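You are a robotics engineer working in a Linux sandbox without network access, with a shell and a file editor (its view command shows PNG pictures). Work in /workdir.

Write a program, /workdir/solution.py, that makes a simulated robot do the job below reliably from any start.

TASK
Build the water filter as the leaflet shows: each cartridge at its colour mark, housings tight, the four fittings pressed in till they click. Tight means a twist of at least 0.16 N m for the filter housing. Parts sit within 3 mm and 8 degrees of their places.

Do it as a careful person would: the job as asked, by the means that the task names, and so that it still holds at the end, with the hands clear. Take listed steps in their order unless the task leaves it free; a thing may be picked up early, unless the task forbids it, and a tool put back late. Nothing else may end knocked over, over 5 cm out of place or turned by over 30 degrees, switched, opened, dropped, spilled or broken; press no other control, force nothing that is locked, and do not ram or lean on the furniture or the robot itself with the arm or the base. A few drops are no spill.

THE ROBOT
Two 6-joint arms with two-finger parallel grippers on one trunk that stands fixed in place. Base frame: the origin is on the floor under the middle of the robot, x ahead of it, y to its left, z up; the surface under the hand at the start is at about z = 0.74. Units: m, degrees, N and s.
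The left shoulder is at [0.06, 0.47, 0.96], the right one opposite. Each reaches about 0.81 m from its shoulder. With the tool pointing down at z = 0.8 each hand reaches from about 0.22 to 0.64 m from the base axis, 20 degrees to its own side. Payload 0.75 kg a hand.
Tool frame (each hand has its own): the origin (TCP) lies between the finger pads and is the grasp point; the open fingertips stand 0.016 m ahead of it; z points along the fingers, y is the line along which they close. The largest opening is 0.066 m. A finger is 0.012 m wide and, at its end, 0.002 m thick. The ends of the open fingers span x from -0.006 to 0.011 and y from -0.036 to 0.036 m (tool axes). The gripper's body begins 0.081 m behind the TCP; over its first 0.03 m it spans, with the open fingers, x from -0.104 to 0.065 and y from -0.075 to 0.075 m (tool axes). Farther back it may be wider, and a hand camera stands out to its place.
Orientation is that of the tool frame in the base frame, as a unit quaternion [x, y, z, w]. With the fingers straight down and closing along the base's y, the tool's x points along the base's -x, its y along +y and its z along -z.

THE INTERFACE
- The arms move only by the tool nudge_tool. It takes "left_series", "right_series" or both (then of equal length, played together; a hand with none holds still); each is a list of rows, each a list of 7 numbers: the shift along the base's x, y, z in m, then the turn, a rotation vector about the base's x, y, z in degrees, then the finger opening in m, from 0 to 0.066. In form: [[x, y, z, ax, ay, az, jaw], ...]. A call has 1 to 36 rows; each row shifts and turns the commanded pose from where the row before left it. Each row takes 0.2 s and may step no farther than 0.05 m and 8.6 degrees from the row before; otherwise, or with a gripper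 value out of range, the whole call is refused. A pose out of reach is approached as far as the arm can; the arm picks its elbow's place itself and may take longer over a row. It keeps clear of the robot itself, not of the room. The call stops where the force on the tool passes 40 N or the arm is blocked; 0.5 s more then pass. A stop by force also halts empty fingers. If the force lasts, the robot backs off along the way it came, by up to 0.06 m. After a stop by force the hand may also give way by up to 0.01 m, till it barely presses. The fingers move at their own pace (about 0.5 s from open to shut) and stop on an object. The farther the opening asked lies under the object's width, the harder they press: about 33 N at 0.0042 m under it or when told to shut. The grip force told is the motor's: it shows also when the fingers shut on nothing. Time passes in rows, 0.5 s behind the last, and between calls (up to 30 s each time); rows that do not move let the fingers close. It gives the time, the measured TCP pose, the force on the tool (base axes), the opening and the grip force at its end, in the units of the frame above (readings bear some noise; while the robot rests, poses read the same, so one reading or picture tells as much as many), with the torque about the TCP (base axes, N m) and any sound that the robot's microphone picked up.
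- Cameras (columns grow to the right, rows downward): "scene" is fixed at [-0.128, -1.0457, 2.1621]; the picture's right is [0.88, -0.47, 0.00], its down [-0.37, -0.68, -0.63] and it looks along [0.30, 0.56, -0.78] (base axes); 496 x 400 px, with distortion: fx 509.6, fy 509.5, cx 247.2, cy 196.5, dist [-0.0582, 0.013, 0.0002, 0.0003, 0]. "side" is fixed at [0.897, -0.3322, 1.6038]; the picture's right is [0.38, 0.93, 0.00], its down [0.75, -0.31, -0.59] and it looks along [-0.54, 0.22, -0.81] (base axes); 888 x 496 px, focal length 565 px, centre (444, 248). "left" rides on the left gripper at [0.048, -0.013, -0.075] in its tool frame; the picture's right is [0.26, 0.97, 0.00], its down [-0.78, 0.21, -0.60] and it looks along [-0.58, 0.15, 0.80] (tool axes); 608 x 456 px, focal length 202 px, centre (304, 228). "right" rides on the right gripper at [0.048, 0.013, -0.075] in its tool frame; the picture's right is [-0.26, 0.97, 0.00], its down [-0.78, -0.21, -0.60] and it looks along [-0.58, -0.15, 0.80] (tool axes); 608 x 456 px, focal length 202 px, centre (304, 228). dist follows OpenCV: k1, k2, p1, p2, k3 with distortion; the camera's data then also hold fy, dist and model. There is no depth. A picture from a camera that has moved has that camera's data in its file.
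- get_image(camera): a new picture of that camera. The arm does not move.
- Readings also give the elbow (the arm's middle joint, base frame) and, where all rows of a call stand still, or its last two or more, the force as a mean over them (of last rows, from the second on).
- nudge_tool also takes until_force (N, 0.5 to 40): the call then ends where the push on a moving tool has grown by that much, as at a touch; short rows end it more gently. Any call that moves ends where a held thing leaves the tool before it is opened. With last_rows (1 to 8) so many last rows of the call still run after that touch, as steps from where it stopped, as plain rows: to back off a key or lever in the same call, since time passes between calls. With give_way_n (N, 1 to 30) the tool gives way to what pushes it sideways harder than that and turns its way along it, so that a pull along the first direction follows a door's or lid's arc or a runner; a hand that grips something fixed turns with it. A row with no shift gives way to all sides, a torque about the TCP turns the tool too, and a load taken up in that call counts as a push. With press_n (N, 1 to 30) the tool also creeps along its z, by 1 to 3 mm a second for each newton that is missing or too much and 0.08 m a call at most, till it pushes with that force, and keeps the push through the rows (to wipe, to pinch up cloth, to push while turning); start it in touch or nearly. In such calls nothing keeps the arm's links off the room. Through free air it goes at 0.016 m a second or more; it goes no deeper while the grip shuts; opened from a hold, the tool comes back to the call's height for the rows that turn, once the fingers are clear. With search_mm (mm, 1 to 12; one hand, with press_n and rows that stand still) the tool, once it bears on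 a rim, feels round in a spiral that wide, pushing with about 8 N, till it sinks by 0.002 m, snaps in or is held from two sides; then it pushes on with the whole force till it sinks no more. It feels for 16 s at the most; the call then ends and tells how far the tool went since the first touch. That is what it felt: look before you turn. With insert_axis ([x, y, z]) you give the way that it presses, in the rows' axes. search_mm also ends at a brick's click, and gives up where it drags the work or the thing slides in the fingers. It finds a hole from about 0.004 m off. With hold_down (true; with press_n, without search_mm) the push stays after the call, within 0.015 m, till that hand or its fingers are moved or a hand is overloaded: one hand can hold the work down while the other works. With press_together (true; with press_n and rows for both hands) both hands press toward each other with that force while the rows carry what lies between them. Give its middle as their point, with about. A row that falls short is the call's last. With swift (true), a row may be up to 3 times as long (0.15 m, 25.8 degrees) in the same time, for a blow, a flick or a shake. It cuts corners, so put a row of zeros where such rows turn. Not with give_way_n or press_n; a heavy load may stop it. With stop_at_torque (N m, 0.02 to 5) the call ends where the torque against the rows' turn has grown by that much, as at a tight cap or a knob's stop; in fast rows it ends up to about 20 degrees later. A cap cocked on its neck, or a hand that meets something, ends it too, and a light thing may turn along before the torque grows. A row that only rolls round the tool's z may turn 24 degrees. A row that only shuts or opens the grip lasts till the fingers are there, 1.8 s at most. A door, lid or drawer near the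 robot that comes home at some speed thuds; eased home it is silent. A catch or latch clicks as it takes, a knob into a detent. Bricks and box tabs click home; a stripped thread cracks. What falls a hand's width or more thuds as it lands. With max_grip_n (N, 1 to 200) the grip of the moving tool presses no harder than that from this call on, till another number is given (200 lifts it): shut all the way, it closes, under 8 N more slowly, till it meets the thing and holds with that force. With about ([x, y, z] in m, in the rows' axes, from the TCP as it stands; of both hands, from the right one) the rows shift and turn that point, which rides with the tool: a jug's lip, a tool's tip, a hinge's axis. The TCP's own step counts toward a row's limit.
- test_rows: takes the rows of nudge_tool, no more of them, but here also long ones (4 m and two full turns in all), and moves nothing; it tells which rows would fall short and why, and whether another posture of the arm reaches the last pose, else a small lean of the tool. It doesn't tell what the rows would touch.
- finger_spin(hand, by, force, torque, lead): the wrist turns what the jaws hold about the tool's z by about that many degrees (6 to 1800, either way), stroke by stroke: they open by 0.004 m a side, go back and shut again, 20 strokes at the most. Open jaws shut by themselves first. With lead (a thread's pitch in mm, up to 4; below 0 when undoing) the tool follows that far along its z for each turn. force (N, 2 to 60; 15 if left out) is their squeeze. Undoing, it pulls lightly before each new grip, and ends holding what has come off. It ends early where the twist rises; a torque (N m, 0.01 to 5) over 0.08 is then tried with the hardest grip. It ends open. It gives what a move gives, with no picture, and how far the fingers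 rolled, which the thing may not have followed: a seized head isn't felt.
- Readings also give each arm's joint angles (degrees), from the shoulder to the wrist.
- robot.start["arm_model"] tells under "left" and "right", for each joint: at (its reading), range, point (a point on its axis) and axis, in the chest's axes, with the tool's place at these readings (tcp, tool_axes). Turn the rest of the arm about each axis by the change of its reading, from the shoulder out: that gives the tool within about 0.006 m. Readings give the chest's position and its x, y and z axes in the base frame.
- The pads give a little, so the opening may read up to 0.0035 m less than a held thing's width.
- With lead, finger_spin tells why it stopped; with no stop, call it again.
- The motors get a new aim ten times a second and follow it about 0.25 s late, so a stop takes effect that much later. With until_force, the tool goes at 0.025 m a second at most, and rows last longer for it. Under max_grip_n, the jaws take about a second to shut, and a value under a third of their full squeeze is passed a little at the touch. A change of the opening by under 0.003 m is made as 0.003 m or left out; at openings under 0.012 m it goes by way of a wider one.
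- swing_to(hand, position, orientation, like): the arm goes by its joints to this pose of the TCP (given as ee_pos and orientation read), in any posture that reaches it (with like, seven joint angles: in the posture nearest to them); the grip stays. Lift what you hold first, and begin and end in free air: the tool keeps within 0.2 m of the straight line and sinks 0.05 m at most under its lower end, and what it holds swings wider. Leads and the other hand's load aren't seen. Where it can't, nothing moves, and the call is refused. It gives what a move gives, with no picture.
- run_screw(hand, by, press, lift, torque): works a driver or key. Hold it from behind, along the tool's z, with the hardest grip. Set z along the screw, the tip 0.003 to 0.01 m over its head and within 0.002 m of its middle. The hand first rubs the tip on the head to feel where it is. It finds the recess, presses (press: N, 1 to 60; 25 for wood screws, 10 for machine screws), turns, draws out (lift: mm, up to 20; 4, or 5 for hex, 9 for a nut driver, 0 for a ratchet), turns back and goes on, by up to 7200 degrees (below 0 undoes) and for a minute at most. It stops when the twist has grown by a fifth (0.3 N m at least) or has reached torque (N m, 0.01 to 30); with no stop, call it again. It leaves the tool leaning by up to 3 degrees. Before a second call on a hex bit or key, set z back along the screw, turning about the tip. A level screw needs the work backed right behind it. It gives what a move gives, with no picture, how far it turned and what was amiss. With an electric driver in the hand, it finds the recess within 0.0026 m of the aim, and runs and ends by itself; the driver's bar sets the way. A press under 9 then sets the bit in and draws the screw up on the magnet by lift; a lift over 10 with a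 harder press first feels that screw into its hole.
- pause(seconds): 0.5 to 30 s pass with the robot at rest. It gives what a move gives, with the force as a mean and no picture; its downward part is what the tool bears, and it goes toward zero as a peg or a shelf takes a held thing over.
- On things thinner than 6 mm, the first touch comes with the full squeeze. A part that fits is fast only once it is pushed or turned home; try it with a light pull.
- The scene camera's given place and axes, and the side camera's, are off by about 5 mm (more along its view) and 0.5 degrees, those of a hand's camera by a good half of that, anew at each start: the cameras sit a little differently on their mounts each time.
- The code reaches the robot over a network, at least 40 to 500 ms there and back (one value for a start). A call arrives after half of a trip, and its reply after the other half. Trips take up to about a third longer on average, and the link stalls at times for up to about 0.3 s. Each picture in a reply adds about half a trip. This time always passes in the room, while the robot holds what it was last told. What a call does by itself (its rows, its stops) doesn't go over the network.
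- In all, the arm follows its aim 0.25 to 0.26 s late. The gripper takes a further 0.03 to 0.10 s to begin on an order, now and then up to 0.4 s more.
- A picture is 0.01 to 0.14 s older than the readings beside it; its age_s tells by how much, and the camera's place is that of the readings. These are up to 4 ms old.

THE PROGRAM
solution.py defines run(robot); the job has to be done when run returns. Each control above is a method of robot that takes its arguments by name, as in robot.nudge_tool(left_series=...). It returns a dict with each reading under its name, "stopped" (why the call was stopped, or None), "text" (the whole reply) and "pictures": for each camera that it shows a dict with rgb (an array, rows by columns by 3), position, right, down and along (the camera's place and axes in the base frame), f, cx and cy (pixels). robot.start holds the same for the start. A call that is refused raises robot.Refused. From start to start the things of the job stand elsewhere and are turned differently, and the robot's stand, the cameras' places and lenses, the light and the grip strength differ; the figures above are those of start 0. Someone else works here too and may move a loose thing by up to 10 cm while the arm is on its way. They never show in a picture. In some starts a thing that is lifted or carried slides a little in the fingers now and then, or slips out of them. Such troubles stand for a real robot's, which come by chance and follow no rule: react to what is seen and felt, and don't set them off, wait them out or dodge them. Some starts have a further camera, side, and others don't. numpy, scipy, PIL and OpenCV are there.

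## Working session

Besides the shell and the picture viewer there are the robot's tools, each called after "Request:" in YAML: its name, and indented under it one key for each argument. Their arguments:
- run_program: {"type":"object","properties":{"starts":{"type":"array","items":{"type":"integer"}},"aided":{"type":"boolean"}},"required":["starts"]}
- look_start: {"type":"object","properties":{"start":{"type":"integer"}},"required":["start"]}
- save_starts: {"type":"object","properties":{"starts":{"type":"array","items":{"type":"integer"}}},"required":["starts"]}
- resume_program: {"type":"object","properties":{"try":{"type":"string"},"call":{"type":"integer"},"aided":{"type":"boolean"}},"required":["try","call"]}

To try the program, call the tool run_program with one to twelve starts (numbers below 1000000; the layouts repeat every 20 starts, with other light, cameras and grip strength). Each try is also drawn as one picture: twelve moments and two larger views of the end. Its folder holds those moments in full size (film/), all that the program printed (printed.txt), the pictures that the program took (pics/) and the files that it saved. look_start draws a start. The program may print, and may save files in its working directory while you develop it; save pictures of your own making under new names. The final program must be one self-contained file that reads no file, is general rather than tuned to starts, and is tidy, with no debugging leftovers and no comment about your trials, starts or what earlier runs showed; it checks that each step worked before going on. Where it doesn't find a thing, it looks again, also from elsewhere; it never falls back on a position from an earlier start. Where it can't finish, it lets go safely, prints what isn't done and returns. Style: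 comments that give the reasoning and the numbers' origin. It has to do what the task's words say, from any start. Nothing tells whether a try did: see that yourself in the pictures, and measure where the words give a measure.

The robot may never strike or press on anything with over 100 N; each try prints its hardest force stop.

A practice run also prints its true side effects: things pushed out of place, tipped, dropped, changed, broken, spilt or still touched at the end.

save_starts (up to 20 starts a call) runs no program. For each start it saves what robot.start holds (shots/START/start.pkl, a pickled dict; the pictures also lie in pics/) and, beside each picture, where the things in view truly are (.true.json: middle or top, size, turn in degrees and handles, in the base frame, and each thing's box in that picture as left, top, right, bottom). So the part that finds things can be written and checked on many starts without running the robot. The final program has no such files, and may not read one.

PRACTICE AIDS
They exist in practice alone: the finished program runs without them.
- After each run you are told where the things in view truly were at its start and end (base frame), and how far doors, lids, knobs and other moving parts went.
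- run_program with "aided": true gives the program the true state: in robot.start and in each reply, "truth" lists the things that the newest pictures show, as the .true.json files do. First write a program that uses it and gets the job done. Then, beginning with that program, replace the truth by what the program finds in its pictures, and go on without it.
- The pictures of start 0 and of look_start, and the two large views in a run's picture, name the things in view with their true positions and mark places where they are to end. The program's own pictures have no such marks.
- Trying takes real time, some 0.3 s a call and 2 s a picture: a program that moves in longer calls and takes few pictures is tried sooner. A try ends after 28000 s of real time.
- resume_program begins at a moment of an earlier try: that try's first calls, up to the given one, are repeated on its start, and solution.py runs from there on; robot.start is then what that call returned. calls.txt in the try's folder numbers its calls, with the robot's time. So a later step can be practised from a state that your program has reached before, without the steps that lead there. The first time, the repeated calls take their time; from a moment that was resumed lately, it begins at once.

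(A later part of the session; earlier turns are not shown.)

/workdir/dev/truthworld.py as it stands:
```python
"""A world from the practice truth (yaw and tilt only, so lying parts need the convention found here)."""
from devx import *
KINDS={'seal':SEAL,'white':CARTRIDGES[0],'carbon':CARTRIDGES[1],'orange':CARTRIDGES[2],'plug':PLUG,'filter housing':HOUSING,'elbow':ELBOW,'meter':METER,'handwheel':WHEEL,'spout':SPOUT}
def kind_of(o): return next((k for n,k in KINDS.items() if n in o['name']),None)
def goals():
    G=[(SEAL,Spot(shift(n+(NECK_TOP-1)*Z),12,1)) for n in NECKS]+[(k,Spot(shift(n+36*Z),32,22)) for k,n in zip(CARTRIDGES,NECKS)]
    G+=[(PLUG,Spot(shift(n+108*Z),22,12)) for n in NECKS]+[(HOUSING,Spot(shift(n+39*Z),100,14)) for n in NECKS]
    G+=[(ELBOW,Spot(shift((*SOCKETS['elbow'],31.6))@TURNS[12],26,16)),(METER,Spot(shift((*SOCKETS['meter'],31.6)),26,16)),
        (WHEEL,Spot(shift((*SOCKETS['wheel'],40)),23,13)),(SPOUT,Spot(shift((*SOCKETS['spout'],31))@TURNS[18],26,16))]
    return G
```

```bash
cd /workdir; cat src/d_parts.py
```

```text
# ----------------------------------------------------------------- the parts
OPEN = 66.0
# The hand as balls (x, y, z, radius) in the tool frame, from its outline in the other hand's pictures. A
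# finger's y counts from its inner face. The bulky balls include some 5 mm to spare.
FINGER = np.array([(x, y, z, r) for z, y, r, xs in (
    (15, 1, 1, (-0.5, 4, 8.5)), (9, 2.3, 2.3, (-2.5, 3, 8)), (1, 4, 4, (-3, 2, 7)), (-9, 6.5, 6, (-5, 1, 7)),
    (-22, 10, 9, (-7, 6)), (-40, 14.5, 12.5, (-11, 10)), (-62, 18, 15, (-16, 10))) for x in xs])
PALM = np.array([(x, y, -97, 27) for x in (-10, 3) for y in (-58, -30, 0, 30, 58)]
                + [(-50, 0, -108, 36), (-80, 0, -108, 34), (0, 0, -140, 42), (0, 0, -195, 44)])
PAD = np.array([3.0, 0, 0])                                            # the pads' centre line passes here
FINGERTIP = np.array([3.4, 0, 16])
TURNS = turn(Z, np.arange(24) * 15 * DEG)
SIDEWAYS, UPSIDE_DOWN = turn(Y, np.pi / 2), turn(Y, np.pi)


def hand_balls(tools, jaw, side=0):
    """Centres and radii of the balls for tool poses and jaw openings. The camera sits off to one side."""
    balls = np.vstack([FINGER, FINGER * [1, -1, 1, 1], PALM, (46, -13 * side, -83, 25)])
    opening = np.r_[[0.5] * len(FINGER), [-0.5] * len(FINGER), [0] * (len(PALM) + 1)]
    centres = balls[:, :3] + np.multiply.outer(jaw, opening[:, None] * Y)
    return carry(tools, centres), balls[:, 3]


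class Kind:
    """A kind of part: its shape, the poses it can rest in, and a table of the ways to take it.

    Grasps are tool poses in the part's frame; those that differ only by the part's symmetry share a row.
    """

    def __init__(self, name, shape, rests, symmetry=TURNS, holders=()):
        self.name, self.shape, self.rests, self.symmetry, self.holders = name, shape, rests, symmetry, holders
        self.rows = []
        # Points that tell two poses apart: the ends of the axis, and one beside it unless the part is round.
        self.round = norm(shape.middle[:2]) < 1
        self.marks = np.array([0 * Z, shape.height * Z, shape.middle * [2.5, 2.5, 1]])

    def add(self, rows):
        """Rows are (grasp, width, opening, way back till the fingers are clear, cost)."""
        self.rows += rows
        grasps, self.width, self.jaw, self.back, self.cost = map(np.array, zip(*self.rows))
        self.grasps = self.symmetry @ grasps[:, None]
        return self

    def handle(self, width, frame, half, heights, depths, turns=TURNS[:1], weight=0.0, cost=0.0):
        """Adds grasps across a stretch of a frame's z: at these heights, so far towards the fingertips, at any lean.

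        A short line of contact costs more, and so does a heavy part's lever: either lets it pivot in the pads.
        """
        stretch = carry(frame, np.linspace(-half, half, 41)[:, None] * Z)
        rows = []
        for height, depth, lean, azimuth in product(heights, depths, range(0, 360, 15), turns):
            grasp = frame @ shift(height * Z) @ azimuth @ turn(Y, lean * DEG) @ shift(-PAD - depth * Z)
            x, _, z = carry(invert(grasp), stretch).T
            touch = (z < 15.5) & (z > -14) & (x < 10) & (x > np.maximum(-2 - (15 - z) / 3, -7))
            length = touch.mean() * 2 * half
            if length > min(7, half):
                lever = norm(stretch[touch].mean(0) - self.shape.middle)
                back = np.clip(22 - carry(invert(grasp), self.shape.skin)[:, 2].min(), 35, 75)
                rows.append((grasp, width, min(width + 14, OPEN), back,
                             cost + (10 / length) ** 2 + weight * ((lever / 20) ** 2 + depth / 9) + (depth / 13) ** 6))
        grasps, _, jaw, back, _ = map(np.array, zip(*rows))
        fits = np.ones(len(rows), bool)
        for share, opening, room in ((0, width, -0.7), (0, jaw, 2), (0.25, jaw, 2), (0.5, jaw, 2), (0.75, jaw, 2)):
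            centres, radii = hand_balls(grasps @ shift(-share * back[:, None] * Z), opening)
            fits &= (self.shape.distance(centres) - radii).min(1) > room
        return self.add([row for row, good in zip(rows, fits) if good])


def wall_grasp(lean, side):
    """A seal is pinched by the upper 4.5 mm of its wall, so that the rest can go over a neck.

    It centres itself on the pinch, which lies towards the lower corner of a leaning fingertip.
    """
    corner = 5 * np.sin(lean * DEG)
    tip = shift((0.85 * corner, 25.7 * side, 3.5 + abs(corner))) @ turn(Y, np.pi - lean * DEG)
    return tip @ shift(-FINGERTIP), 4, 12, 35, 0


# Sizes are from the outlines in close pictures. A rest comes with the cost of leaving the part so, or None.
# A holder is a hole for a stem: x, y, the height of the tip in it, and of its rim. A socket's catch holds a stem up.
PLUG_HOLDERS = [(0, y, 0, 10.4) for y in (190, 255.5, 321)]
FITTING_HOLDERS = [(10, -195.5, 0, 16), (45, -290, 0, 16)] + [(*SOCKETS[name], 33, 47.6) for name in ('elbow', 'meter')]
SPOUT_HOLDERS = [(190, -305, 0, 16), (*SOCKETS['spout'], 33, 47)]
UPRIGHT, PORT = TURNS[0], shift(31 * Z) @ SIDEWAYS

SEAL = Kind('seal', Shape([disc('black', 28, 0, 8, bore=24)]), [(UPRIGHT, 0), (turn(Y, 34 * DEG), None)])
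SEAL.add([wall_grasp(lean, side) for lean in range(-60, 61, 15) for side in (1, -1)])

CARTRIDGES = [Kind(colour + ' cartridge', Shape([disc(colour, 19, 0, 84, (1.5, 1.5), 6.2)], 8),
                   [(UPRIGHT, 0), (SIDEWAYS, 20)], np.concatenate([TURNS, shift(84 * Z) @ UPSIDE_DOWN @ TURNS])
                   ).handle(38, shift(42 * Z), 40, (0, 12, 24), (0, 9), weight=0.6) for colour in ('white', 'black', 'orange')]

PLUG = Kind('plug', Shape([disc('blue', 5.8, 0, 13, (1.2, 0)), disc('blue', 13, 12, 24, (0, 1.5))], 4),
            [(UPRIGHT, 4), (UPSIDE_DOWN, 0), (SIDEWAYS, 3), (turn(Y, 56 * DEG), None)], holders=PLUG_HOLDERS)
PLUG.handle(26, shift(17.3 * Z), 5.3, (0,), (3, 9)).handle(26, shift(17.3 * Z), 5.3, (-2,), (12.5,))
PLUG.handle(11.6, shift(6.5 * Z), 5.5, (-2,), (12,), cost=1)

HOUSING = Kind('housing', Shape([disc('collar', 28, 0, 16, bore=26), disc('clear', 26, 16, 98, (0, 4))], 8),
               [(UPRIGHT, 0), (UPSIDE_DOWN, None), (turn(Y, 91.3 * DEG), 8)])
HOUSING.handle(52, shift(55 * Z), 39, (-19, -7, 5, 17, 27), (0, 9), weight=0.6)

ELBOW = Kind('elbow', Shape([disc('white', 3.8, 0, 17, (1, 0)), disc('white', 8, 16, 41, (0, 2.3)),
                             disc('white', 8, 0, 22, (0, 1.3), pose=PORT), disc('blue', 6, 21, 25, pose=PORT)], 3.5),
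             [(SIDEWAYS @ TURNS[6], 0), (SIDEWAYS @ TURNS[18], 0), (UPRIGHT, None)], TURNS[:1], FITTING_HOLDERS)
# The fingertips stay 3 mm above the elbow's shoulder, or they would shut on the socket under it.
ELBOW.handle(16, shift(27.5 * Z), 11.5, (2,), (8, 11), TURNS[::12])
ELBOW.handle(33, shift((8.5, 0, 31)), 6, (0,), (6, 10, 12.5), TURNS[6::12])
ELBOW.handle(16, PORT @ shift(15 * Z), 7, (2,), (11,), TURNS[5:8], cost=2).handle(7.6, shift(8 * Z), 7, (-1,), (11,), TURNS, cost=2)

METER = Kind('meter', Shape([disc('brass', 3.8, 0, 17, (1.2, 0)), disc('chrome', 6, 16, 22), disc('chrome', 15, 21, 34),
                             disc('chrome', 16, 33.5, 36, (0, 1)), disc('dial', 14.2, 36, 36.1)], 3.5),
             [(UPRIGHT, 10), (UPSIDE_DOWN, 0), (SIDEWAYS, 4)], TURNS[:1], FITTING_HOLDERS)
METER.handle(32, shift(28.5 * Z), 7.5, (0,), (3, 10), TURNS).handle(7.6, shift(8 * Z), 7, (-1,), (10,), TURNS[::2], cost=2)

WHEEL = Kind('handwheel', Shape([disc('black', 15, 0, 20, (0, 3.3)), disc('blue', 6, 20, 20.1)], 4),
             [(UPRIGHT, 0), (UPSIDE_DOWN, 0), (SIDEWAYS, 4)])
WHEEL.handle(30, shift(8.5 * Z), 8.5, (3,), (7, 11))

ARCH = [(0, 38), (0, 112), (2.2, 123), (8.4, 132), (17.6, 138.3), (31.5, 141), (45.4, 138.3), (54.6, 132), (60.8, 123), (63, 106)]
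SPOUT = Kind('spout', Shape([disc('chrome', 5.3, 0, 17, (1, 0)), disc('chrome', 9, 16, 42, (0, 4))] + bend('chrome', 5, ARCH), 6),
             [(UPRIGHT, None), (SIDEWAYS @ TURNS[6], 12), (SIDEWAYS @ TURNS[18], 12)], TURNS[:1], SPOUT_HOLDERS)
# Chrome slides in the pads at about the force that clicks it in, so the spout is held just above its shoulder.
# The fingertips flex and squeeze a thin tube out; they are only used where the ground leaves no choice.
SPOUT.handle(10, shift(77 * Z), 35, (-20,), (3,), TURNS).handle(10, shift(77 * Z), 35, (-20,), (10,), TURNS, cost=5)
FITTINGS = ELBOW, METER, SPOUT, WHEEL


class Thing:
    def __init__(self, shape, pose):
        self.shape, self.pose = shape, pose

    @property
    def middle(self):
        return carry(self.pose, self.shape.middle)


class Part(Thing):
    def __init__(self, kind, pose):
        super().__init__(kind.shape, pose)
        self.kind, self.spread, self.quality = kind, np.eye(6), -1.0
        self.lost = self.verified = self.fitted = False
        self.misses = 0                                                 # how often it was not where it seemed to be
        self.oriented = kind not in (METER, SPOUT)                      # their turn takes a look from above
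        self.turned, self.tight = 0.0, kind is not HOUSING              # how far a housing is screwed on


def fixtures():
    """What stands on the manifold, and what on the board."""
    def upright(at, *pieces):
        return Thing(Shape(pieces, 20), shift((*at[:2], 0)))
    return ([upright(at, disc('white', 23, DECK, NECK_TOP, bore=19.8), disc('white', 5.8, DECK, 58)) for at in NECKS]
            + [upright(SOCKETS[name], disc('white', radius, DECK, 47.5, bore=radius - 5))
               for name, radius in (('elbow', 9.1), ('meter', 9.1), ('spout', 10.5))]
            + [upright(SOCKETS['wheel'], disc('white', 12, DECK, 40), disc('brass', 4, 39, 53))],
            [upright(at, disc('board', 26, 0, 10)) for at in SEALS]
            + [upright(at, disc('board', 12.5 if at in PLUG_HOLDERS else 11, 0, at[3], bore=6))
               for at in PLUG_HOLDERS + FITTING_HOLDERS + SPOUT_HOLDERS if not at[2]])


def slab(points, corners, radius, top):
    """A lower bound of the distance from a block with round corners."""
    low, high = np.array(corners)
    x, y = (np.abs(points[..., k] - (low[k] + high[k]) / 2) - (high[k] - low[k]) / 2 + radius for k in (0, 1))
    side = np.hypot(np.maximum(x, 0), np.maximum(y, 0)) + np.minimum(np.maximum(x, y), 0) - radius
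    return np.maximum(side, points[..., 2] - top)


class World:
    """Everything that a hand or a part can run into, in the work frame."""

    def __init__(self, stand):
        self.stand, self.parts, self.rng = stand, [], np.random.default_rng(0)
        self.riders, self.stands = fixtures()
        self.fixtures = self.riders + self.stands
        self.manifold, self.slip, self.slip_spread = np.eye(4), np.zeros(3), np.zeros((3, 3))
        self.jolt(0.1)
        self.leaflet = shift((330, -12, TABLE)) @ turn(Y, LEAFLET[2])      # its lower edge's middle, till it is seen

    def slide(self, slip):
        """Gives the manifold, with all that is fitted to it, another shift (x, y) and turn."""
        pose = shift((*slip[:2], 0)) @ about(PIVOT, Z, slip[2])
        for thing in self.riders + [part for part in self.parts if part.fitted]:
            thing.pose = pose @ invert(self.manifold) @ thing.pose
        self.manifold, self.slip = pose, slip

    def jolt(self, by):
        """The manifold may have slipped by about so much."""
        self.slip_spread = self.slip_spread + np.diag([by, by, by / 120]) ** 2

    def loosen(self, point):
        """After a pop: the fitting next to this point has come out of its catch."""
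        fittings = [part for part in self.parts if part.fitted and part.kind in FITTINGS]
        if fittings:
            min(fittings, key=lambda part: part.shape.distance(carry(invert(part.pose), point[None]))[0]).fitted = False

    def block(self, points, top=DECK):
        return slab(carry(invert(self.manifold), points), MANIFOLD, 24.5, top)

    def floor(self, points):
        """The height of what lies under points: table, board, a seal's pedestal or the manifold."""
        pedestal = np.min([norm((points - at)[..., :2]) for at in SEALS], axis=0) < 26
        return np.select([self.block(points, np.inf) < 0, pedestal, slab(points, BOARD, 0, np.inf) < 0], [DECK, 10, 0], TABLE)

    def ground(self, points):
        """Table, board, manifold, the robot's bench, the leaflet that leans back behind the manifold, the wall."""
        x, y, z = np.moveaxis(points, -1, 0)
        bench = np.maximum(x - self.stand[0, 3] - 195, z - self.stand[2, 3] - 835)
        behind, across, up = np.moveaxis(carry(invert(self.leaflet), points), -1, 0)
        leaflet = np.max([-behind, np.abs(across) - LEAFLET[0] / 2, up - LEAFLET[1]], axis=0) - 1
        return np.min([z - TABLE, slab(points, BOARD, 0, 0), self.block(points), bench, leaflet, 700 - y], axis=0)

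    def distance(self, points, radii=0.0, without=(), limit=20.0, ground=0.0):
        """How far balls are from everything, up to the limit. The ground counts as so much farther off."""
        radii = np.broadcast_to(radii, points.shape[:-1]).ravel()
        flat = points.reshape(-1, 3)
        gap = np.minimum(self.ground(flat) - radii + ground, limit)
        low = np.nonzero(flat[:, 2] - radii < 200 + limit)[0]
        x, y = flat[low, 0], flat[low, 1]
        reach = radii[low] + limit
        for thing in self.fixtures + self.parts:
            if thing not in without:
                middle = thing.middle
                near = low[(x - middle[0]) ** 2 + (y - middle[1]) ** 2 < (reach + thing.shape.radius) ** 2]
                near = near[flat[near, 2] - radii[near] < middle[2] + thing.shape.radius + limit]
                if len(near):
                    gap[near] = np.minimum(gap[near], thing.shape.distance(carry(invert(thing.pose), flat[near])) - radii[near])
        return gap.reshape(points.shape[:-1])
```

```bash
cd /workdir; cat src/e_arm.py
```

```text
# ------------------------------------------------------------------ the arms
SIDES = {'left': 1, 'right': -1}
# The hand cameras in their tool frames, as the readings have them.
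MOUNTS = {'left': axes((0.2569, 0.9664, -0.0005), (-0.7753, 0.2058, -0.597), (-0.5769, 0.1538, 0.8022), (48.5, -13.0, -74.0)),
          'right': axes((-0.256, 0.9667, -0.0005), (-0.7754, -0.2055, -0.5971), (-0.5773, -0.1525, 0.8022), (48.1, 12.8, -74.6))}
# What may be wrong in the readings, as standard deviations: six joint zeros, the camera's place and turn on
# its mount, the shoulder's place (with the first guess of the board's) and its tilt.
ERRORS = np.r_[np.array([2, 1, 1, 3, 2.5, 3]) * DEG, [4] * 3, [0.3 * DEG] * 3, 12, 12, 5, [0.6 * DEG] * 2]
# What that model leaves unexplained in one picture's camera pose.
JITTER = np.diag(np.r_[[0.35] * 3, [0.07 * DEG] * 3] ** 2)
# From readings at rest: each joint hangs behind its aim by so much per mm of gravity's lever, and friction holds
# it back by its play whichever way it moves. On top of that every move ends with a random scatter.
DROOP = np.array([0, 2.26, 2.0, 2.35, 1.8, -1.1]) * DEG / 1000
PLAY = np.array([0.27, 0.7, 0.44, 0.12, 0.1, 0.28]) * DEG
SCATTER = np.diag(np.r_[[0.6] * 3, [0.14 * DEG] * 3] ** 2)
# Torque per lag of each joint, from the force readings when pressing on the board (N m per degree).
STIFFNESS = np.array([1.1, 4.2, 3.8, 0.8, 1.65, 0.5]) / DEG
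# Edges of a finger's outline in the tool frame, y counted from its inner face: two ends and the outward direction.
FINGER_EDGES = np.array([[(7.4, 0.06, 16.31), (1.0, -0.12, 15.91), (0, -0.3, 1)],
                         [(-2.6, 0.29, 12.75), (-15.48, 3.82, -23.72), (-1, -1, 0)],
                         [(9.06, 3.79, 12.51), (14.97, 16.24, -16.5), (1, 0.3, 0.3)]])


class Arm:
    """One arm: its calibration against the board, and motion that allows for the joints' friction."""

    def __init__(self, robot, name, world):
        self.robot, self.name, self.world, self.stand = robot, name, world, world.stand
        point = np.array(robot.start['arm_model'][name]['point'][1])
        self.shoulder = shift(np.round(1000 * (point + robot.start['chest position'])))
        self.errors, self.spread = np.zeros(len(ERRORS)), np.diag(ERRORS ** 2)
        self.sights, self.finger_sights, self.gain = [], [], np.ones(3)
        self.jaw, self.rows = OPEN, []
        self.part = self.row = self.taken = self.held = None
        self.take(robot.start)
        self.lead = np.r_[np.zeros(6), PLAY]                            # learnt offsets and plays
        self.lead_spread = np.diag(np.r_[[0.03 * DEG] * 6, 0.2 * PLAY] ** 2)
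        self.reset_aim()

    # -- where things truly are
    def base(self, errors=None):
        errors = self.errors if errors is None else errors
        return self.stand @ self.shoulder @ shift(errors[12:15]) @ turn(np.r_[errors[15:17], 0])

    def tool(self, q=None):
        return self.base() @ forward((self.q if q is None else q) + self.errors[:6])

    def mount(self, errors=None):
        return moved(MOUNTS[self.name], (self.errors if errors is None else errors)[6:12])

    def camera(self, q, errors):
        return self.base(errors) @ forward(q + errors[:6]) @ self.mount(errors)

    def joints(self, tool):
        return wrap(inverse(invert(self.base()) @ tool) - self.errors[:6])

    def clearance(self, tools, jaw, without, limit):
        """The room round hand and forearm. A fingertip may come nearer to the ground than to other things."""
        centres, radii = hand_balls(tools, jaw, SIDES[self.name])
        elbow, wrist, _ = links(np.nan_to_num(inverse(invert(self.base()) @ tools)))
        forearm = place(wrist)[:, None] + np.array([0.2, 0.4, 0.6])[:, None] * place(elbow - wrist)[:, None]
        centres, radii = np.concatenate([centres, carry(self.base(), forearm)], 1), np.r_[radii, 45, 45, 45]
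        low = (self.world.ground(centres[:, radii < 3]) - radii[radii < 3]).min(1)
        return np.minimum(self.world.distance(centres, radii, without, limit, ground=3).min(1), np.where(low > 0.7, limit, low))

    def camera_slope(self, q):
        pose = self.camera(q, self.errors)
        nudges = np.diag(ERRORS * 1e-3)
        return pose, np.array([difference(self.camera(q, self.errors + d), pose) / d.sum() for d in nudges]).T

    def look(self):
        """A picture whose camera is placed by the fixed edges in it; it also refines the calibration."""
        picture = self.robot.get_image(camera=self.name)['pictures'][self.name]
        q = inverse(invert(self.shoulder) @ camera_pose(picture) @ invert(MOUNTS[self.name]))
        pose, slope = self.camera_slope(q)
        view = View(dict(picture, rgb=picture['rgb'][:-40]), pose)        # the lowest rows show the gripper's body
        centres, radii = hand_balls(pose @ invert(self.mount()), self.width)
        view.fingers = centres[:2 * len(FINGER)], radii[:2 * len(FINGER)]
        spread = slope @ self.spread @ slope.T + JITTER
        world, slip = self.world, self.world.slip
        doubt = view.focal[0] * np.sqrt(np.trace(spread[3:, 3:])
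                                        + (np.trace(spread[:3, :3]) + np.trace(world.slip_spread)) / 200 ** 2)    # pixels
        stages = [(40, (5, 3, 2), 6000), (12, (3, 2, 1.5), 500), (5, (1.5, 1), 0)]
        information, view.share = register(view, world, spread, stages[0 if doubt > 6 else 1 if doubt > 2 else 2:])
        if view.share > 0.3:
            firm = np.linalg.inv(world.slip_spread)
            own = np.linalg.inv(information + block_diag(1e-9 * np.eye(6), firm))[:6, :6]
            world.slip_spread = np.linalg.inv(information + block_diag(np.linalg.inv(spread), firm))[6:, 6:]
            self.sights.append((q, view.pose, np.linalg.inv(own + JITTER), slope))
            self.calibrate()
        else:
            view.move(pose)
            world.slide(slip)
        self.take(self.reply)
        self.gain = balance(view, world, self.gain)
        return view

    def sight_fingers(self, view):
        """Finds the camera's place on its mount from the outline of the empty fingers."""
        share = np.linspace(0, 1, 9)[:, None]
        points, along, outward = (np.vstack(column) for column in zip(*[
            ((a + (b - a) * share + self.width / 2 * Y) * flip, (b - a + 0 * share) * flip, (out + 0 * share) * flip)
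            for a, b, out in FINGER_EDGES for flip in ((1, 1, 1), (1, -1, 1))]))
        kept, view.pose = view.pose, self.mount()
        spread = self.spread[6:12, 6:12] + JITTER
        for span, widths, tries in ((30, (4, 2), 3000), (6, (2, 1), 0), (4, (1,), 0)):
            pixels, normal, gain = view.across(points, along, outward)
            steps, colours = profiles(view.image, pixels, normal, span)
            grey = np.sqrt(colours.mean(2))
            dark = np.roll(grey, 5, axis=1) < 0.55
            found, weight = peaks(steps, dark * 2 * gaussian_filter1d(grey, 1.5, axis=1, order=1) / 0.03)
            jacobian = -np.c_[gain, np.cross(points - view.eye, gain)]
            _, x, information, matched = align(found, weight, jacobian, difference(self.mount(), view.pose),
                                               spread, widths, tries)
            view.pose = moved(view.pose, x)
        if matched.mean() > 0.5:
            self.finger_sights.append((difference(view.pose, MOUNTS[self.name]), information / 2))
            self.calibrate()
        view.pose = kept

    def calibrate(self):
        """Fits the errors to all sights; one that disagrees with the rest loses its weight."""
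        self.sights = self.sights[:12] + self.sights[12:][-40:]
        q, poses, weights, slopes = (np.array(column) for column in zip(*self.sights))
        for step in range(4):
            information, pull = np.diag(ERRORS ** -2.0), -self.errors / ERRORS ** 2
            for mount, weight in self.finger_sights:
                information[6:12, 6:12] += weight
                pull[6:12] += weight @ (mount - self.errors[6:12])
            miss = difference(poses, self.camera(q, self.errors))
            trust = 1 / (1 + min(step, 1) * np.einsum('ni,nij,nj->n', miss, weights, miss) / 25)
            weighted = np.swapaxes(slopes, 1, 2) @ weights * trust[:, None, None]
            self.spread = np.linalg.inv(information + (weighted @ slopes).sum(0))
            self.errors = self.errors + self.spread @ (pull + np.einsum('nij,nj->i', weighted, miss))

    # -- motion
    def take(self, reply):
        """Keeps this arm's readings."""
        pose = shift(1000 * np.array(reply[self.name + '_ee_pos']))
        pose[:3, :3] = Rotation.from_quat(reply[self.name + '_orientation']).as_matrix()
        self.q = inverse(invert(self.shoulder) @ pose)
        self.width = 1000 * reply[self.name + '_grip_width']
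        self.twist = reply[self.name + '_wrist_torque'][2]
        self.reply = reply
        if self.part:
            self.part.pose = self.tool() @ self.held

    @staticmethod
    def lead_terms(q, way):
        """The droop, and what the plays are multiplied by. The shoulder's friction grows with its load."""
        elbow, wrist, tool = (pose[..., :3, :] for pose in links(q))
        hand = place(tool) - place(wrist)
        levers = np.stack([np.cross(axis, lever)[..., 2] for axis, lever in (
            (Z, hand), (elbow[..., 1], place(wrist)), (elbow[..., 1], place(wrist) - place(elbow)),
            (elbow[..., 2], hand), (wrist[..., 1], hand), (tool[..., 2], 100 * tool[..., 0]))], -1)
        return DROOP * levers, way * np.where(np.arange(6) == 1, 0.15 + np.abs(levers) / 590, 1)

    def aim_for(self, q, way):
        droop, friction = self.lead_terms(q, way)
        return q + droop + self.lead[:6] + friction * self.lead[6:]

    def reset_aim(self):
        """Rows only add to the robot's commanded pose; this makes it known without moving the arm."""
        self.aim = forward(self.aim_for(self.q, 0))
        pose = self.shoulder @ self.aim
        self.take(self.robot.swing_to(hand=self.name, position=(place(pose) / 1000).tolist(),
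                                      orientation=Rotation.from_matrix(pose[:3, :3]).as_quat().tolist(),
                                      like=self.reply[self.name + '_joint angles']))

    def queue(self, aims):
        """Adds rows that command these joint aims to those that wait to be sent."""
        units = np.repeat([1000, DEG], 3)
        for pose in forward(np.array(aims)):
            step = difference(pose, self.aim)
            for goal in between(self.aim, pose, int(max(norm(step[:3]) / 49, norm(step[3:]) / (8.5 * DEG))) + 1):
                row = (difference(goal, self.aim) / units).round(4)     # as the robot will round it
                self.rows.append([*row.tolist(), round(self.jaw / 1000, 4)])
                self.aim = moved(self.aim, row * units)

    def send(self, may_stop=False, **options):
        """Runs the rows that wait. Gives whether they were stopped, which is trouble unless it is looked for."""
        rows, self.rows = self.rows, []
        for k in range(0, len(rows), 36):
            self.take(self.robot.nudge_tool(**{self.name + '_series': rows[k:k + 36]}, **options))
            if 'snap' in str(self.reply.get('heard')) and self.part and self.part.kind in FITTINGS:
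                self.part.fitted = True
            if 'pop' in str(self.reply.get('heard')):
                self.world.loosen(place(self.tool()))
            stopped = self.reply['stopped'] or next((key for key in self.reply if 'out of reach' in key), None)
            if stopped:
                self.reset_aim()
                if not may_stop:
                    raise Trouble(f'the {self.name} arm stopped: {stopped}')
                return True
        return False

    def follow(self, path, pace=1.0, rest=3, free=True, bend=0, **options):
        """Runs through joint positions at so much of the top speed. Each aim leads its joint by the friction."""
        path = np.vstack([self.q, path])
        if np.isnan(path).any():
            raise Trouble(f'out of the {self.name} arm\'s reach')
        poses = forward(path)
        steps = difference(poses[1:], poses[:-1])
        cost = np.max([norm(steps[:, :3]) / 42, norm(steps[:, 3:]) / (7.5 * DEG),
                       np.abs(np.diff(path, axis=0)).max(1) / (10 * DEG)], axis=0) / pace + 1e-6
        clock = np.r_[0, np.cumsum(cost)]
        # The waist overshoots after a sudden stop, so the speed falls off over the last rows.
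        for count in range(1, 999):
            speed = np.minimum(np.minimum((np.arange(count) + 1) / 2, 1), 0.07 * 2.0 ** np.minimum(np.arange(count)[::-1], 9) / pace)
            if speed.sum() >= clock[-1]:
                break
        marks = np.r_[0, np.cumsum(speed)] / speed.sum() * clock[-1]
        path = np.stack([np.interp(marks, clock, joint) for joint in path.T], -1)
        ways, reach, turned = [np.zeros(6)], path[0], path[0]
        for q in path[1:]:
            going = np.abs(q - reach) > 0.03 * DEG
            ways.append(np.where(going, np.sign(q - reach), ways[-1]))
            turned = np.where(ways[-1] == ways[-2], turned, reach)
            reach = np.where(going, q, reach)
        ways[0] = ways[1]                                              # the first row only takes up the play
        aims = self.aim_for(path, np.array(ways)) + bend
        self.queue([*aims] + [aims[-1]] * rest)
        stopped = self.send(**options)
        if free and rest >= 2:
            self.learn_lead(ways[-1], np.abs(reach - turned) > 0.8 * DEG)
        return stopped

    def learn_lead(self, way, went):
        """A Kalman step for the joints that have moved clearly one way."""
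        scatter = np.linalg.inv(jacobian(self.q))[went]
        terms = np.c_[np.eye(6), np.diag(self.lead_terms(self.q, way)[1])][went]
        surprise = wrap(inverse(self.aim) - self.aim_for(self.q, way))[went]
        self.lead_spread[:6, :6] += (0.008 * DEG) ** 2 * np.eye(6)
        doubt = np.linalg.inv(terms @ self.lead_spread @ terms.T + scatter @ SCATTER @ scatter.T
                              + (0.04 * DEG) ** 2 * np.eye(went.sum()))
        if surprise @ doubt @ surprise < 40:                            # else the hand has touched something
            gain = self.lead_spread @ terms.T @ doubt
            self.lead = self.lead + gain @ surprise
            self.lead_spread = self.lead_spread - gain @ terms @ self.lead_spread

    def line(self, tool, pace=0.3, **options):
        """Moves the tool straight to a pose."""
        step = difference(tool, self.tool())
        count = int(max(norm(step[:3]) / 5, norm(step[3:]) / (3 * DEG))) + 1
        return self.follow(self.joints(between(self.tool(), tool, count)), pace, **options)

    def settle(self, tool, within, weights=(1, 1, 0.4)):
        """Moves again while the scatter leaves a miss; its upright part matters less."""
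        for _ in range(3):
            if norm((place(tool) - place(self.tool())) * weights) > within:
                self.line(tool, rest=2)

    def relax(self):
        """The next move first takes away what the aims push with."""
        self.queue([self.aim_for(self.q, 0)] * 2)

    def bend(self, force, point, twist=(0, 0, 0)):
        """How far the aims must lead the joints for the hand to push with this force (N) at this point."""
        moment = np.cross(point - place(self.tool()), force) / 1000 + twist
        wrench = spin(invert(self.base()), np.array([force / 1000, moment])).ravel()
        return wrench @ jacobian(self.q) / STIFFNESS

    def grip(self, jaw):
        """The next move first brings the fingers to this opening; they may begin 0.4 s late."""
        self.jaw = float(np.clip(jaw, 0, OPEN))
        self.queue([inverse(self.aim)] * 3)

    def holds(self, width):
        """Whether the fingers have shut on something of this width; the pads give by up to 3.5 mm."""
        return max(width - 5, 1.5) < self.width < width + 2.5

    def hold(self, part):
        """From now on the part goes with the hand: as it was taken, till a picture tells better."""
        self.part = part
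        self.taken = self.held = invert(self.tool()) @ part.pose

    def slid(self, pose):
        """The held part turns out to be here. The spout's round tube may then have rolled in the pads, too."""
        self.part.pose = pose
        self.part.oriented &= self.part.kind is not SPOUT
        self.hold(self.part)

    def regard(self, turned):
        """Counts the held part as so turned in its own frame."""
        self.taken, self.held = self.taken @ turned, self.held @ turned
        self.take(self.reply)
```

```bash
cd /workdir; cat dev/sum.sh; bash dev/sum.sh 035 2>&1 | cut -c1-420; cat dev/plantest.py; sed -n 1,200p dev/hx.py | cut -c1-200
```

```text
#!/bin/bash
for d in /workdir/runs/$1_start*; do echo "== ${d##*start}: $(grep -h 'DONE\|FAILED\|TROUBLE\|LATE\|END\|ABORT\|TAMP\|PRINT\|GONE\|pop\|STOP' $d/log.txt | sed 's/^\(#[0-9]*\) t[0-9]* *\(TROUBLE\|GONE\|sent\)/x y \1/' | cut -d' ' -f3- | sed 's/DONE //; s/ in \([0-9]*\)$/:\1/; s/ *TAMP.*/T/; s/ the / /' | cut -c1-70 | tr '\n' ' ')"; done
== 122: sea0:89 sea1:42 T sea2:94 bla3:41 whi4:34 ora5:40 plu6:35 plu7:31 plu8:94 hou9:170 hou10:175 hou11:225 elb12:115 met13:43 spo14:68 han15:48 PRINT The filter is built. END cpu 111 wall 5572 
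== 123: sea0:44 sea1:50 T sea2:93 bla3:70 whi4:55 ora5:46 #220 plug B[24.0 250.9 12.1] t0 y155 plu6:50 plu7:41 plu8:93 hou9:215 hou10:294 hou11:204 elb12:105 met13:31 LATE END cpu 346 wall 7002 
== 127: sea0:64 sea1:53 T T sea2:114 bla3:34 whi4:34 ora5:35 plu6:29 plu7:27 plu8:72 hou9:166 hou10:153 hou11:184 elb12:98 met13:50 spo14:72 han15:36 PRINT The filter is built. END cpu 116 wall 5014 
== 129: sea0:84 sea1:58 T sea2:113 bla3:45 whi4:37 ora5:44 plu6:40 plu7:36 plu8:75 hou9:213 hou10:195 hou11:401 elb12:248 met13:127 spo14:75 LATE END cpu 123 wall 7001 
== 131: #51 meter B[-38.2 -151.6 18.6] t0 y-38 sea0:91 sea1:55 sea2:61 bla3:43 whi4:46 ora5:41 plu6:40 plu7:34 #237 plug does not come with the hand #254 plug does not come with the hand #271 plug does not come with the hand #289 plug does not come with the hand #306 plug does not come with the hand #323 plug does not come with the hand #356 plug does not sit right #359 no room to grasp plug #359 no room to bring plu
== 133: T sea0:94 T sea1:73 sea2:53 bla3:36 whi4:27 ora5:33 plu6:27 plu7:28 plu8:77 hou9:173 hou10:154 hou11:197 elb12:104 met13:37 spo14:56 han15:38 PRINT The filter is built. END cpu 110 wall 5105 
== 134: sea0:69 sea1:44 sea2:37 bla3:43 whi4:28 ora5:34 plu6:32 plu7:25 plu8:36 hou9:197 #378 housing does not go in hou10:361 hou11:203 elb12:96 met13:38 spo14:65 han15:29 PRINT The filter is built. END cpu 94 wall 6077 
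== 135: T sea0:100 sea1:45 sea2:51 bla3:31 whi4:31 ora5:32 plu6:30 plu7:25 plu8:31 hou9:164 hou10:202 hou11:237 elb12:106 met13:50 spo14:72 han15:54 PRINT The filter is built. END cpu 114 wall 5188 
== 136: T T sea0:153 sea1:52 sea2:46 bla3:38 whi4:44 ora5:36 #179 plug does not go in plu6:71 plu7:31 plu8:53 hou9:186 hou10:178 hou11:256 elb12:84 met13:158 spo14:95 han15:29 PRINT The filter is built. END cpu 118 wall 5891 
== 137: sea0:58 sea1:53 T T sea2:174 bla3:40 whi4:29 ora5:36 plu6:35 plu7:29 plu8:39 hou9:191 hou10:175 hou11:250 #454 no room to grasp elbow #454 no room to grasp meter #602 elbow does not come with the hand elb12:522 met13:72 LATE END cpu 184 wall 7010 
== 138: sea0:65 sea1:60 sea2:65 bla3:48 whi4:39 ora5:67 plu6:48 plu7:32 #235 plug does not come with the hand plu8:144 hou9:313 hou10:243 hou11:220 elb12:124 #549 no room to grasp meter met13:120 spo14:90 han15:38 PRINT The filter is built. END cpu 116 wall 6779 
== 139: sea0:66 sea1:52 T sea2:87 bla3:44 whi4:44 ora5:56 plu6:57 plu7:31 plu8:61 hou9:281 hou10:193 hou11:238 elb12:95 met13:38 spo14:83 han15:27 PRINT The filter is built. END cpu 117 wall 5912 
"""plantest.py K[:seed] ... : plans the whole job on the true layout K (with a seed: parts shifted at random)."""
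from hx import *
RUNS=['013_start%d'%k for k in range(10)]+['026_start%d'%k for k in range(10,20)]
def layout(k):
    run=RUNS[k]; P,ts=pickle.load(open(f'/workdir/runs/{run}/true.pkl','rb')); W=World(ts)
    D=pickle.load(open(f'/workdir/runs/{run}/det.pkl','rb'))
    W.parts=[Part(ALL[n],p) for n,p in P if n!='spout']+[Part(ALL[n],p) for n,p in D if n=='spout']
    f=f'/workdir/runs/{run}/leaf.pkl'
    if not os.path.exists(f):
        import dettest; pickle.dump(dettest.prep(run)[0].leaflet,open(f,'wb'))
    W.leaflet=pickle.load(open(f,'rb'))
    for p in W.parts: p.quality=1; p.oriented=True
    n,(W0,A,_)=pickle.load(open(f'/workdir/runs/{run}/ck_cal.pkl','rb'))
    job=Dry.__new__(Dry); job.world=W; job.arms=list(A.values()); job.marks=CARTRIDGES; job.out=[]
    for a in job.arms: a.world=W; a.part=None; a.q=PARK
    return job
class Dry(lib.Job):
    def bring(s,part,goal,skill,patience=2):
        for _ in range(4):
            try: cost,arm,row,spots=route(s.world,s.arms,part,goal); break
            except Blocked:
                if not patience: raise
                s.out.append('<'); s.make_room(part,goal,patience-1); s.out.append('>')
        s.out.append('%s:%s(%.0f)'%(part.kind.name[:3],arm.name[0].upper()+''.join('s' if t.world else 'h' if t.depth else ' %d'%round(tilt(t.pose)) for t in (spots[:-1] if patience==2 else spots)),cost))
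        part.pose=goal.pose
def test(k,seed=None):
    job=layout(k); W=job.world; t0=time.time(); out=job.out
    if seed: W.rng=np.random.default_rng(seed)
    for kind,goal,skill in job.steps():
        part=min((p for p in W.parts if p.kind is kind and not p.fitted),key=lambda p:job.effort(p,goal))
        try: job.bring(part,goal,skill)
        except Trouble as e: out.append('%s:FAIL(%s %s t%.0f)'%(kind.name[:3],str(e)[:7],part.middle.round().astype(int).tolist(),tilt(part.pose)))
        part.pose=goal.pose if kind is not SEAL else shift(-20.3*Z)@goal.pose; part.fitted=True
        if kind is HOUSING:
            try: a,g,angle=best_stroke(W,job.arms,Spot(shift(-9*Z)@part.pose)); out[-1]+='/%s%.0f@%.0f'%(a.name[0],angle/DEG,180-tilt(g))
            except Trouble: out[-1]+='/FAIL'
            part.pose=shift(-9*Z)@part.pose
    print(k,'%.0fs'%(time.time()-t0),' '.join(o for o in out if not re.fullmatch(r'...:.\(\d\)',o)),flush=True)
if __name__=='__main__':
    for k in sys.argv[1:]: test(*map(int,k.split(':')))
"""Practice harness: logs what the job does against the truth, and keeps checkpoints."""
import os,io,traceback
os.environ['OMP_NUM_THREADS']=os.environ['OPENBLAS_NUM_THREADS']='1'
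from devx import *
from truthworld import kind_of
cv2.setNumThreads(1)
ALL={k.name:k for k in CARTRIDGES+[SEAL,PLUG,HOUSING,ELBOW,METER,WHEEL,SPOUT]}
class S: R=None; ts=None; tag='x'; deep=0; verbose=False; fits=[]
def f1(v): return '['+' '.join('%.1f'%x for x in np.ravel(v))+']'
def tilt(p): return np.arccos(np.clip(p[2,2],-1,1))/DEG
def tell(part):
    """Truth minus belief."""
    if S.ts is None: return 'B%s t%.0f y%.0f'%(f1(part.middle),tilt(part.pose),heading(part.pose)/DEG)
    c=[o for o in truths(S.R,S.ts) if kind_of(o) is part.kind]
    if not c: return 'unseen'
    o=min(c,key=lambda o:norm(o['p']-part.middle)); extra={k:v for k,v in o.items() if k not in ('name','centre','size','yaw','tilt','foot_top_z','box','p')}
    return 'T-B%s t%s/%.0f%s%s'%(f1(o['p']+[.45,-.45,0]-part.middle),o['tilt'],tilt(part.pose),'' if part.kind.round and part.kind not in (METER,HOUSING) else ' y%d/%.0f'%(o['yaw'],np.arctan2(part.pos
def tip(a): c,r=hand_balls(a.tool(),a.width); return (c[:,2]-r)[r<5].min()-NECK_TOP
def L(*a): log('#%d t%.0f'%(S.R.n,S.R.t),*a)
def extra(r):
    known=('stops so far','time','stopped','text','truth','pictures','chest')
    ex={k:v for k,v in r.items() if not k.startswith(('left_','right_')+known) and 'joints allow' not in k}
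    return (' STOP '+r['stopped'] if r['stopped'] else '')+(' '+str(ex) if ex else '')
def hookup(owner,name,after=None,before=None):
    f=getattr(owner,name)
    def g(*a,**k):
        if before: before(*a,**k)
        t=time.process_time(); r=f(*a,**k); S.dt=time.process_time()-t
        if after: after(r,*a,**k)
        return r
    setattr(owner,name,g)
def onlook(v,a):
    v.tool=v.pose@invert(a.mount())
    pickle.dump((S.tag,v.pose,v.tool,(v.image*255+.5).astype(np.uint8),truths(S.R,S.ts) if S.ts is not None else [],v.fingers,[(p.kind.name,p.pose,p.fitted) for p in a.world.parts],a.part and a.world.
    if v.share<.5: L('  LOW share %.2f'%v.share)
def onsend(r,a,*x,**k):
    if extra(a.reply) or S.verbose: L('  sent',a.name[0],k or '',extra(a.reply))
D6=np.repeat([1,DEG],3)
def install():
    hookup(lib.Arm,'look',onlook); hookup(lib.Arm,'send',onsend)
    hookup(lib,'inspect',lambda v,a:L('  inhand','%.2f/%.2f/%.2f'%(S.fits[-6],S.fits[-5],max(S.fits[-4:])) if a.part.kind is not SPOUT else '-','at',f1(place(a.part.pose)),'moved',f1(a.part.middle-S.m
    hookup(lib,'push',lambda r,a,T,force,*x,**k:L('  push',force,'err',f1(difference(a.tool(),T)/D6),tell(a.part),'Fz%.1f'%a.reply[a.name+'_contact_force'][2],'tip %.1f'%tip(a) if a.part.kind is SEAL 
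    hookup(lib.Arm,'hold',lambda r,a,p:L('  hold w%.1f'%a.width,'lean %.0f'%(180-tilt(a.tool())),tell(p)))
    hookup(lib,'let_go',lambda r,a,*x:L('  let go'))
    hookup(lib,'route',lambda r,w,arms,part,*x,**k:S.deep or L(' route',part.kind.name[:6],'%.1f'%r[0],r[1].name,'row',r[2],[(place(s.pose).round().astype(int).tolist(),round(tilt(s.pose))) for s in r
    hookup(lib,'best_stroke',lambda r,*x:L('  stroke',r[0].name,'lean %.0f'%(180-tilt(r[1])),'z %.0f'%r[1][2,3],'angle %.0f'%(r[2]/DEG)))
    hookup(lib,'sweep',lambda r,a,seat,g,to,turned,*x,**k:r>0 and L('  sweep %.0f+%.0f'%(turned/DEG,r/DEG),'Tz',a.twist,'F',f1(a.reply[a.name+'_contact_force']),'w%.1f'%a.width,tell(S.part),'slip',f1(
    hookup(lib.Job,'confirm',lambda r,j,p,v:L('  confirm',r,'%.2f'%S.pres,'moved',f1(p.middle-S.mid),tell(p)),lambda j,p,v:setattr(S,'mid',p.middle))
    hookup(lib.Job,'hunt',lambda r,j,p,*x:L('  hunted',p.kind.name,'q%.2f'%p.quality,f1(p.middle),tell(p)))
    hookup(lib,'fit',lambda r,*a,**k:setattr(S,'fits',S.fits[-5:]+[r[0]])); hookup(lib,'presence',lambda r,*a:setattr(S,'pres',r))
    hookup(lib.Job,'gone',lambda r,j,p,v:r and L('  GONE',p.kind.name,tell(p)))
    hookup(lib,'best_tamp',None,lambda w,a,p,s:L('  TAMP q%.2f'%p.quality,f1(p.middle-place(s.pose)),tell(p)))
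    hookup(lib,'tamp',lambda r,a,T:L('  tamped',a.name,'lean %.0f'%(180-tilt(T[0])),'align %.2f'%abs(unit((place(T[3])-place(T[4]))*[1,1,0])@T[0][:3,1]),tell(S.part)))
    hookup(lib.Job,'bed',lambda r,j,p,g:L('  bedded','q%.2f'%p.quality,f1(difference(p.pose,r.pose)/D6),tell(p),'slip',f1(j.world.slip/[1,1,DEG])))
    hookup(lib.Job,'seek',lambda r,j,p,v,*a,**k:S.tag!='survey' and L('   seek %d q%.2f'%(len(v),p.quality),f1(p.middle),tell(p)))
    hookup(lib.Job,'check',lambda r,j,a,p,s:L('  check','q%.2f'%p.quality,f1(difference(p.pose,s.pose)/D6),tell(p),'slip',f1(j.world.slip/[1,1,DEG])))
    hookup(lib.Job,'survey',lambda r,j:L('stock',' '.join('%s%.2f'%(p.kind.name[:3],p.quality) for p in j.world.parts),[k.name[:3] for k in j.marks or []]))
    hookup(lib.Job,'install',None,lambda j,p,g,k:(setattr(S,'part',p),L('STEP',S.tag,f1(p.middle),'tilt %.0f'%tilt(p.pose),'wall %.0f'%(time.time()-T0))))
    hookup(lib.Job,'make_room',None,lambda j,p,*x:L(' make room for',p.kind.name))
    hookup(lib.Job,'recover',None,lambda j:L(' recover'))
    def persist(j,action,*a):
        def told(*b):
            try: return action(*b)
            except (ValueError,S.R.Refused): L('TROUBLE',traceback.format_exc()); raise
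        return true_persist(j,told,*a)
    true_persist=lib.Job.persist; lib.Job.persist=persist
    f=lib.Job.possible
    def possible(*a):
        S.deep+=1
        try: return f(*a)
        finally: S.deep-=1
    lib.Job.possible=possible
    def init(s,*a): Exception.__init__(s,*a); S.deep or S.R is None or L('TROUBLE',*a)
    lib.Trouble.__init__=init
T0=time.time()
class Late(BaseException): pass
def cap(seconds):
    def late(*a,**k):
        if time.time()-T0>seconds: raise Late()
    hookup(lib.Arm,'send',None,late)
def steps(job,chosen,after=None):
    """Runs these steps; goes on after trouble if the hands are empty."""
    try:
        for n in chosen:
            step=job.steps()[n]; S.tag='%s%d'%(step[0].name[:3],n); t=S.R.t
            try: job.do(*step); L('DONE',S.tag,'in %.0f'%(S.R.t-t))
            except Exception as e:
                L('FAILED',S.tag,traceback.format_exc() if not isinstance(e,Trouble) else e)
                job.recover()
            checkpoint(job,str(n+1))
            if after: after(job,n)
        job.park(*job.arms)
    except Late: L('LATE')
    except Exception: L('ABORT',traceback.format_exc())
    L('END cpu %.0f wall %.0f'%(time.process_time(),time.time()-T0))
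class P(pickle.Pickler):
    def persistent_id(s,o):
        if isinstance(o,Kind): return 'K'+o.name
        if isinstance(o,Shape): return next(('S'+n for n,k in ALL.items() if k.shape is o),None)
        if isinstance(o,Rec): return 'R'
class U(pickle.Unpickler):
    def find_class(s,m,n): return (S.R.Refused if S.R else KeyboardInterrupt) if 'Refused' in n else super().find_class(m,n)
    def persistent_load(s,i): return S.R if i=='R' else ALL[i[1:]] if i[0]=='K' else ALL[i[1:]].shape
def checkpoint(job,name):
    with open('ck_%s.pkl'%name,'wb') as f: pickle.dump((S.R.n,S.ts),f); P(f).dump(job)
    L('CHECKPOINT',name)
def restore(robot,path):
    with open('/workdir/runs/'+path,'rb') as f:
        n,S.ts=pickle.load(f); S.R=robot and Rec(robot,n); return U(f).load()
def begin(robot):
    S.R=Rec(robot); S.ts=true_stand(robot.start) if 'truth' in robot.start else None; return S.R
START=int(re.findall(r'\d+',os.getcwd()+'0')[-1])//10
def shot(f):
    """A kept view with the world as it was believed: view, world, held part."""
    tag,pose,tool,rgb,T,fingers,parts,held,slip,leaflet,gain=pickle.load(open(f,'rb'))
    v=View(dict(rgb=rgb,f=202.5,cx=304,cy=228),pose); v.tool,v.things,v.rgb,v.fingers,v.tag=tool,T,rgb,fingers,tag
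    global W0
    if W0 is None: W0=World(true_stand(recs(f.split('/')[-2])[0][2]) if T else np.eye(4))
    W=W0; W.parts=[]; W.slide(slip); W.leaflet=leaflet
    for n,p,fitted in parts: W.parts.append(Part(ALL[n],p)); W.parts[-1].fitted=fitted
    balance(v,W,gain); return v,W,None if held is None else W.parts[held]
W0=None
def vfile(run,n): return min(glob.glob('/workdir/runs/%s/v_*'%run),key=lambda f:abs(int(f.split('/v_')[1][:4])-n-.1))
def crop(v,p,r,size=320,parts=()):
    d=norm(p-v.eye); z=unit(p-v.eye); x=unit(np.cross(v.pose[:3,1],z)); y=np.cross(z,x); g=np.linspace(-r,r,size)
    im=np.ascontiguousarray(cv2.remap(v.rgb,v.project(p+g[None,:,None]*x+g[:,None,None]*y).astype(np.float32),None,cv2.INTER_CUBIC)[...,::-1])
    for (shape,pose),c in zip(parts,((0,0,255),(0,255,0),(255,255,0))):
        Q=carry(pose,shape.outline(carry(invert(pose),v.eye))[0]); Q=Q[v.sees(Q)]
        for u in ((((Q-v.eye)*(d/dot(Q-v.eye,z))[...,None])@np.c_[x,y])/r+1)*(size-1)/2: cv2.circle(im,tuple(u.round().astype(int).tolist()),1,c,-1)
    return im
def sheet(ims,cols=4,out='/tmp/p.png'):
    ims=list(ims); cols=min(cols,len(ims)); ims+=[0*ims[0]]*(-len(ims)%cols); cv2.imwrite(out,np.vstack([np.hstack(ims[k:k+cols]) for k in range(0,len(ims),cols)]))
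def whole(robot,seconds):
    """The real run(), logged."""
    install(); cap(seconds); S.count=0; S.tag='survey'
    def before(j,kind,*a): S.tag='%s%d'%(kind.name[:3],S.count); S.t0=S.R.t
    def after(r,j,*a):
        S.count+=1
        if S.count<=16 or S.R.t>S.t0: L('DONE',S.tag,'in %.0f'%(S.R.t-S.t0)); checkpoint(j,str(S.count))
    hookup(lib.Job,'do',after,before); hookup(lib.Job,'survey',lambda r,j:checkpoint(j,'0'))
    lib.print=lambda *a:(L('PRINT',*a),print(*a))
    try: lib.run(begin(robot))
    except Late: L('LATE')
    except Exception: L('ABORT',traceback.format_exc())
    L('END cpu %.0f wall %.0f'%(time.process_time(),time.time()-T0))
```

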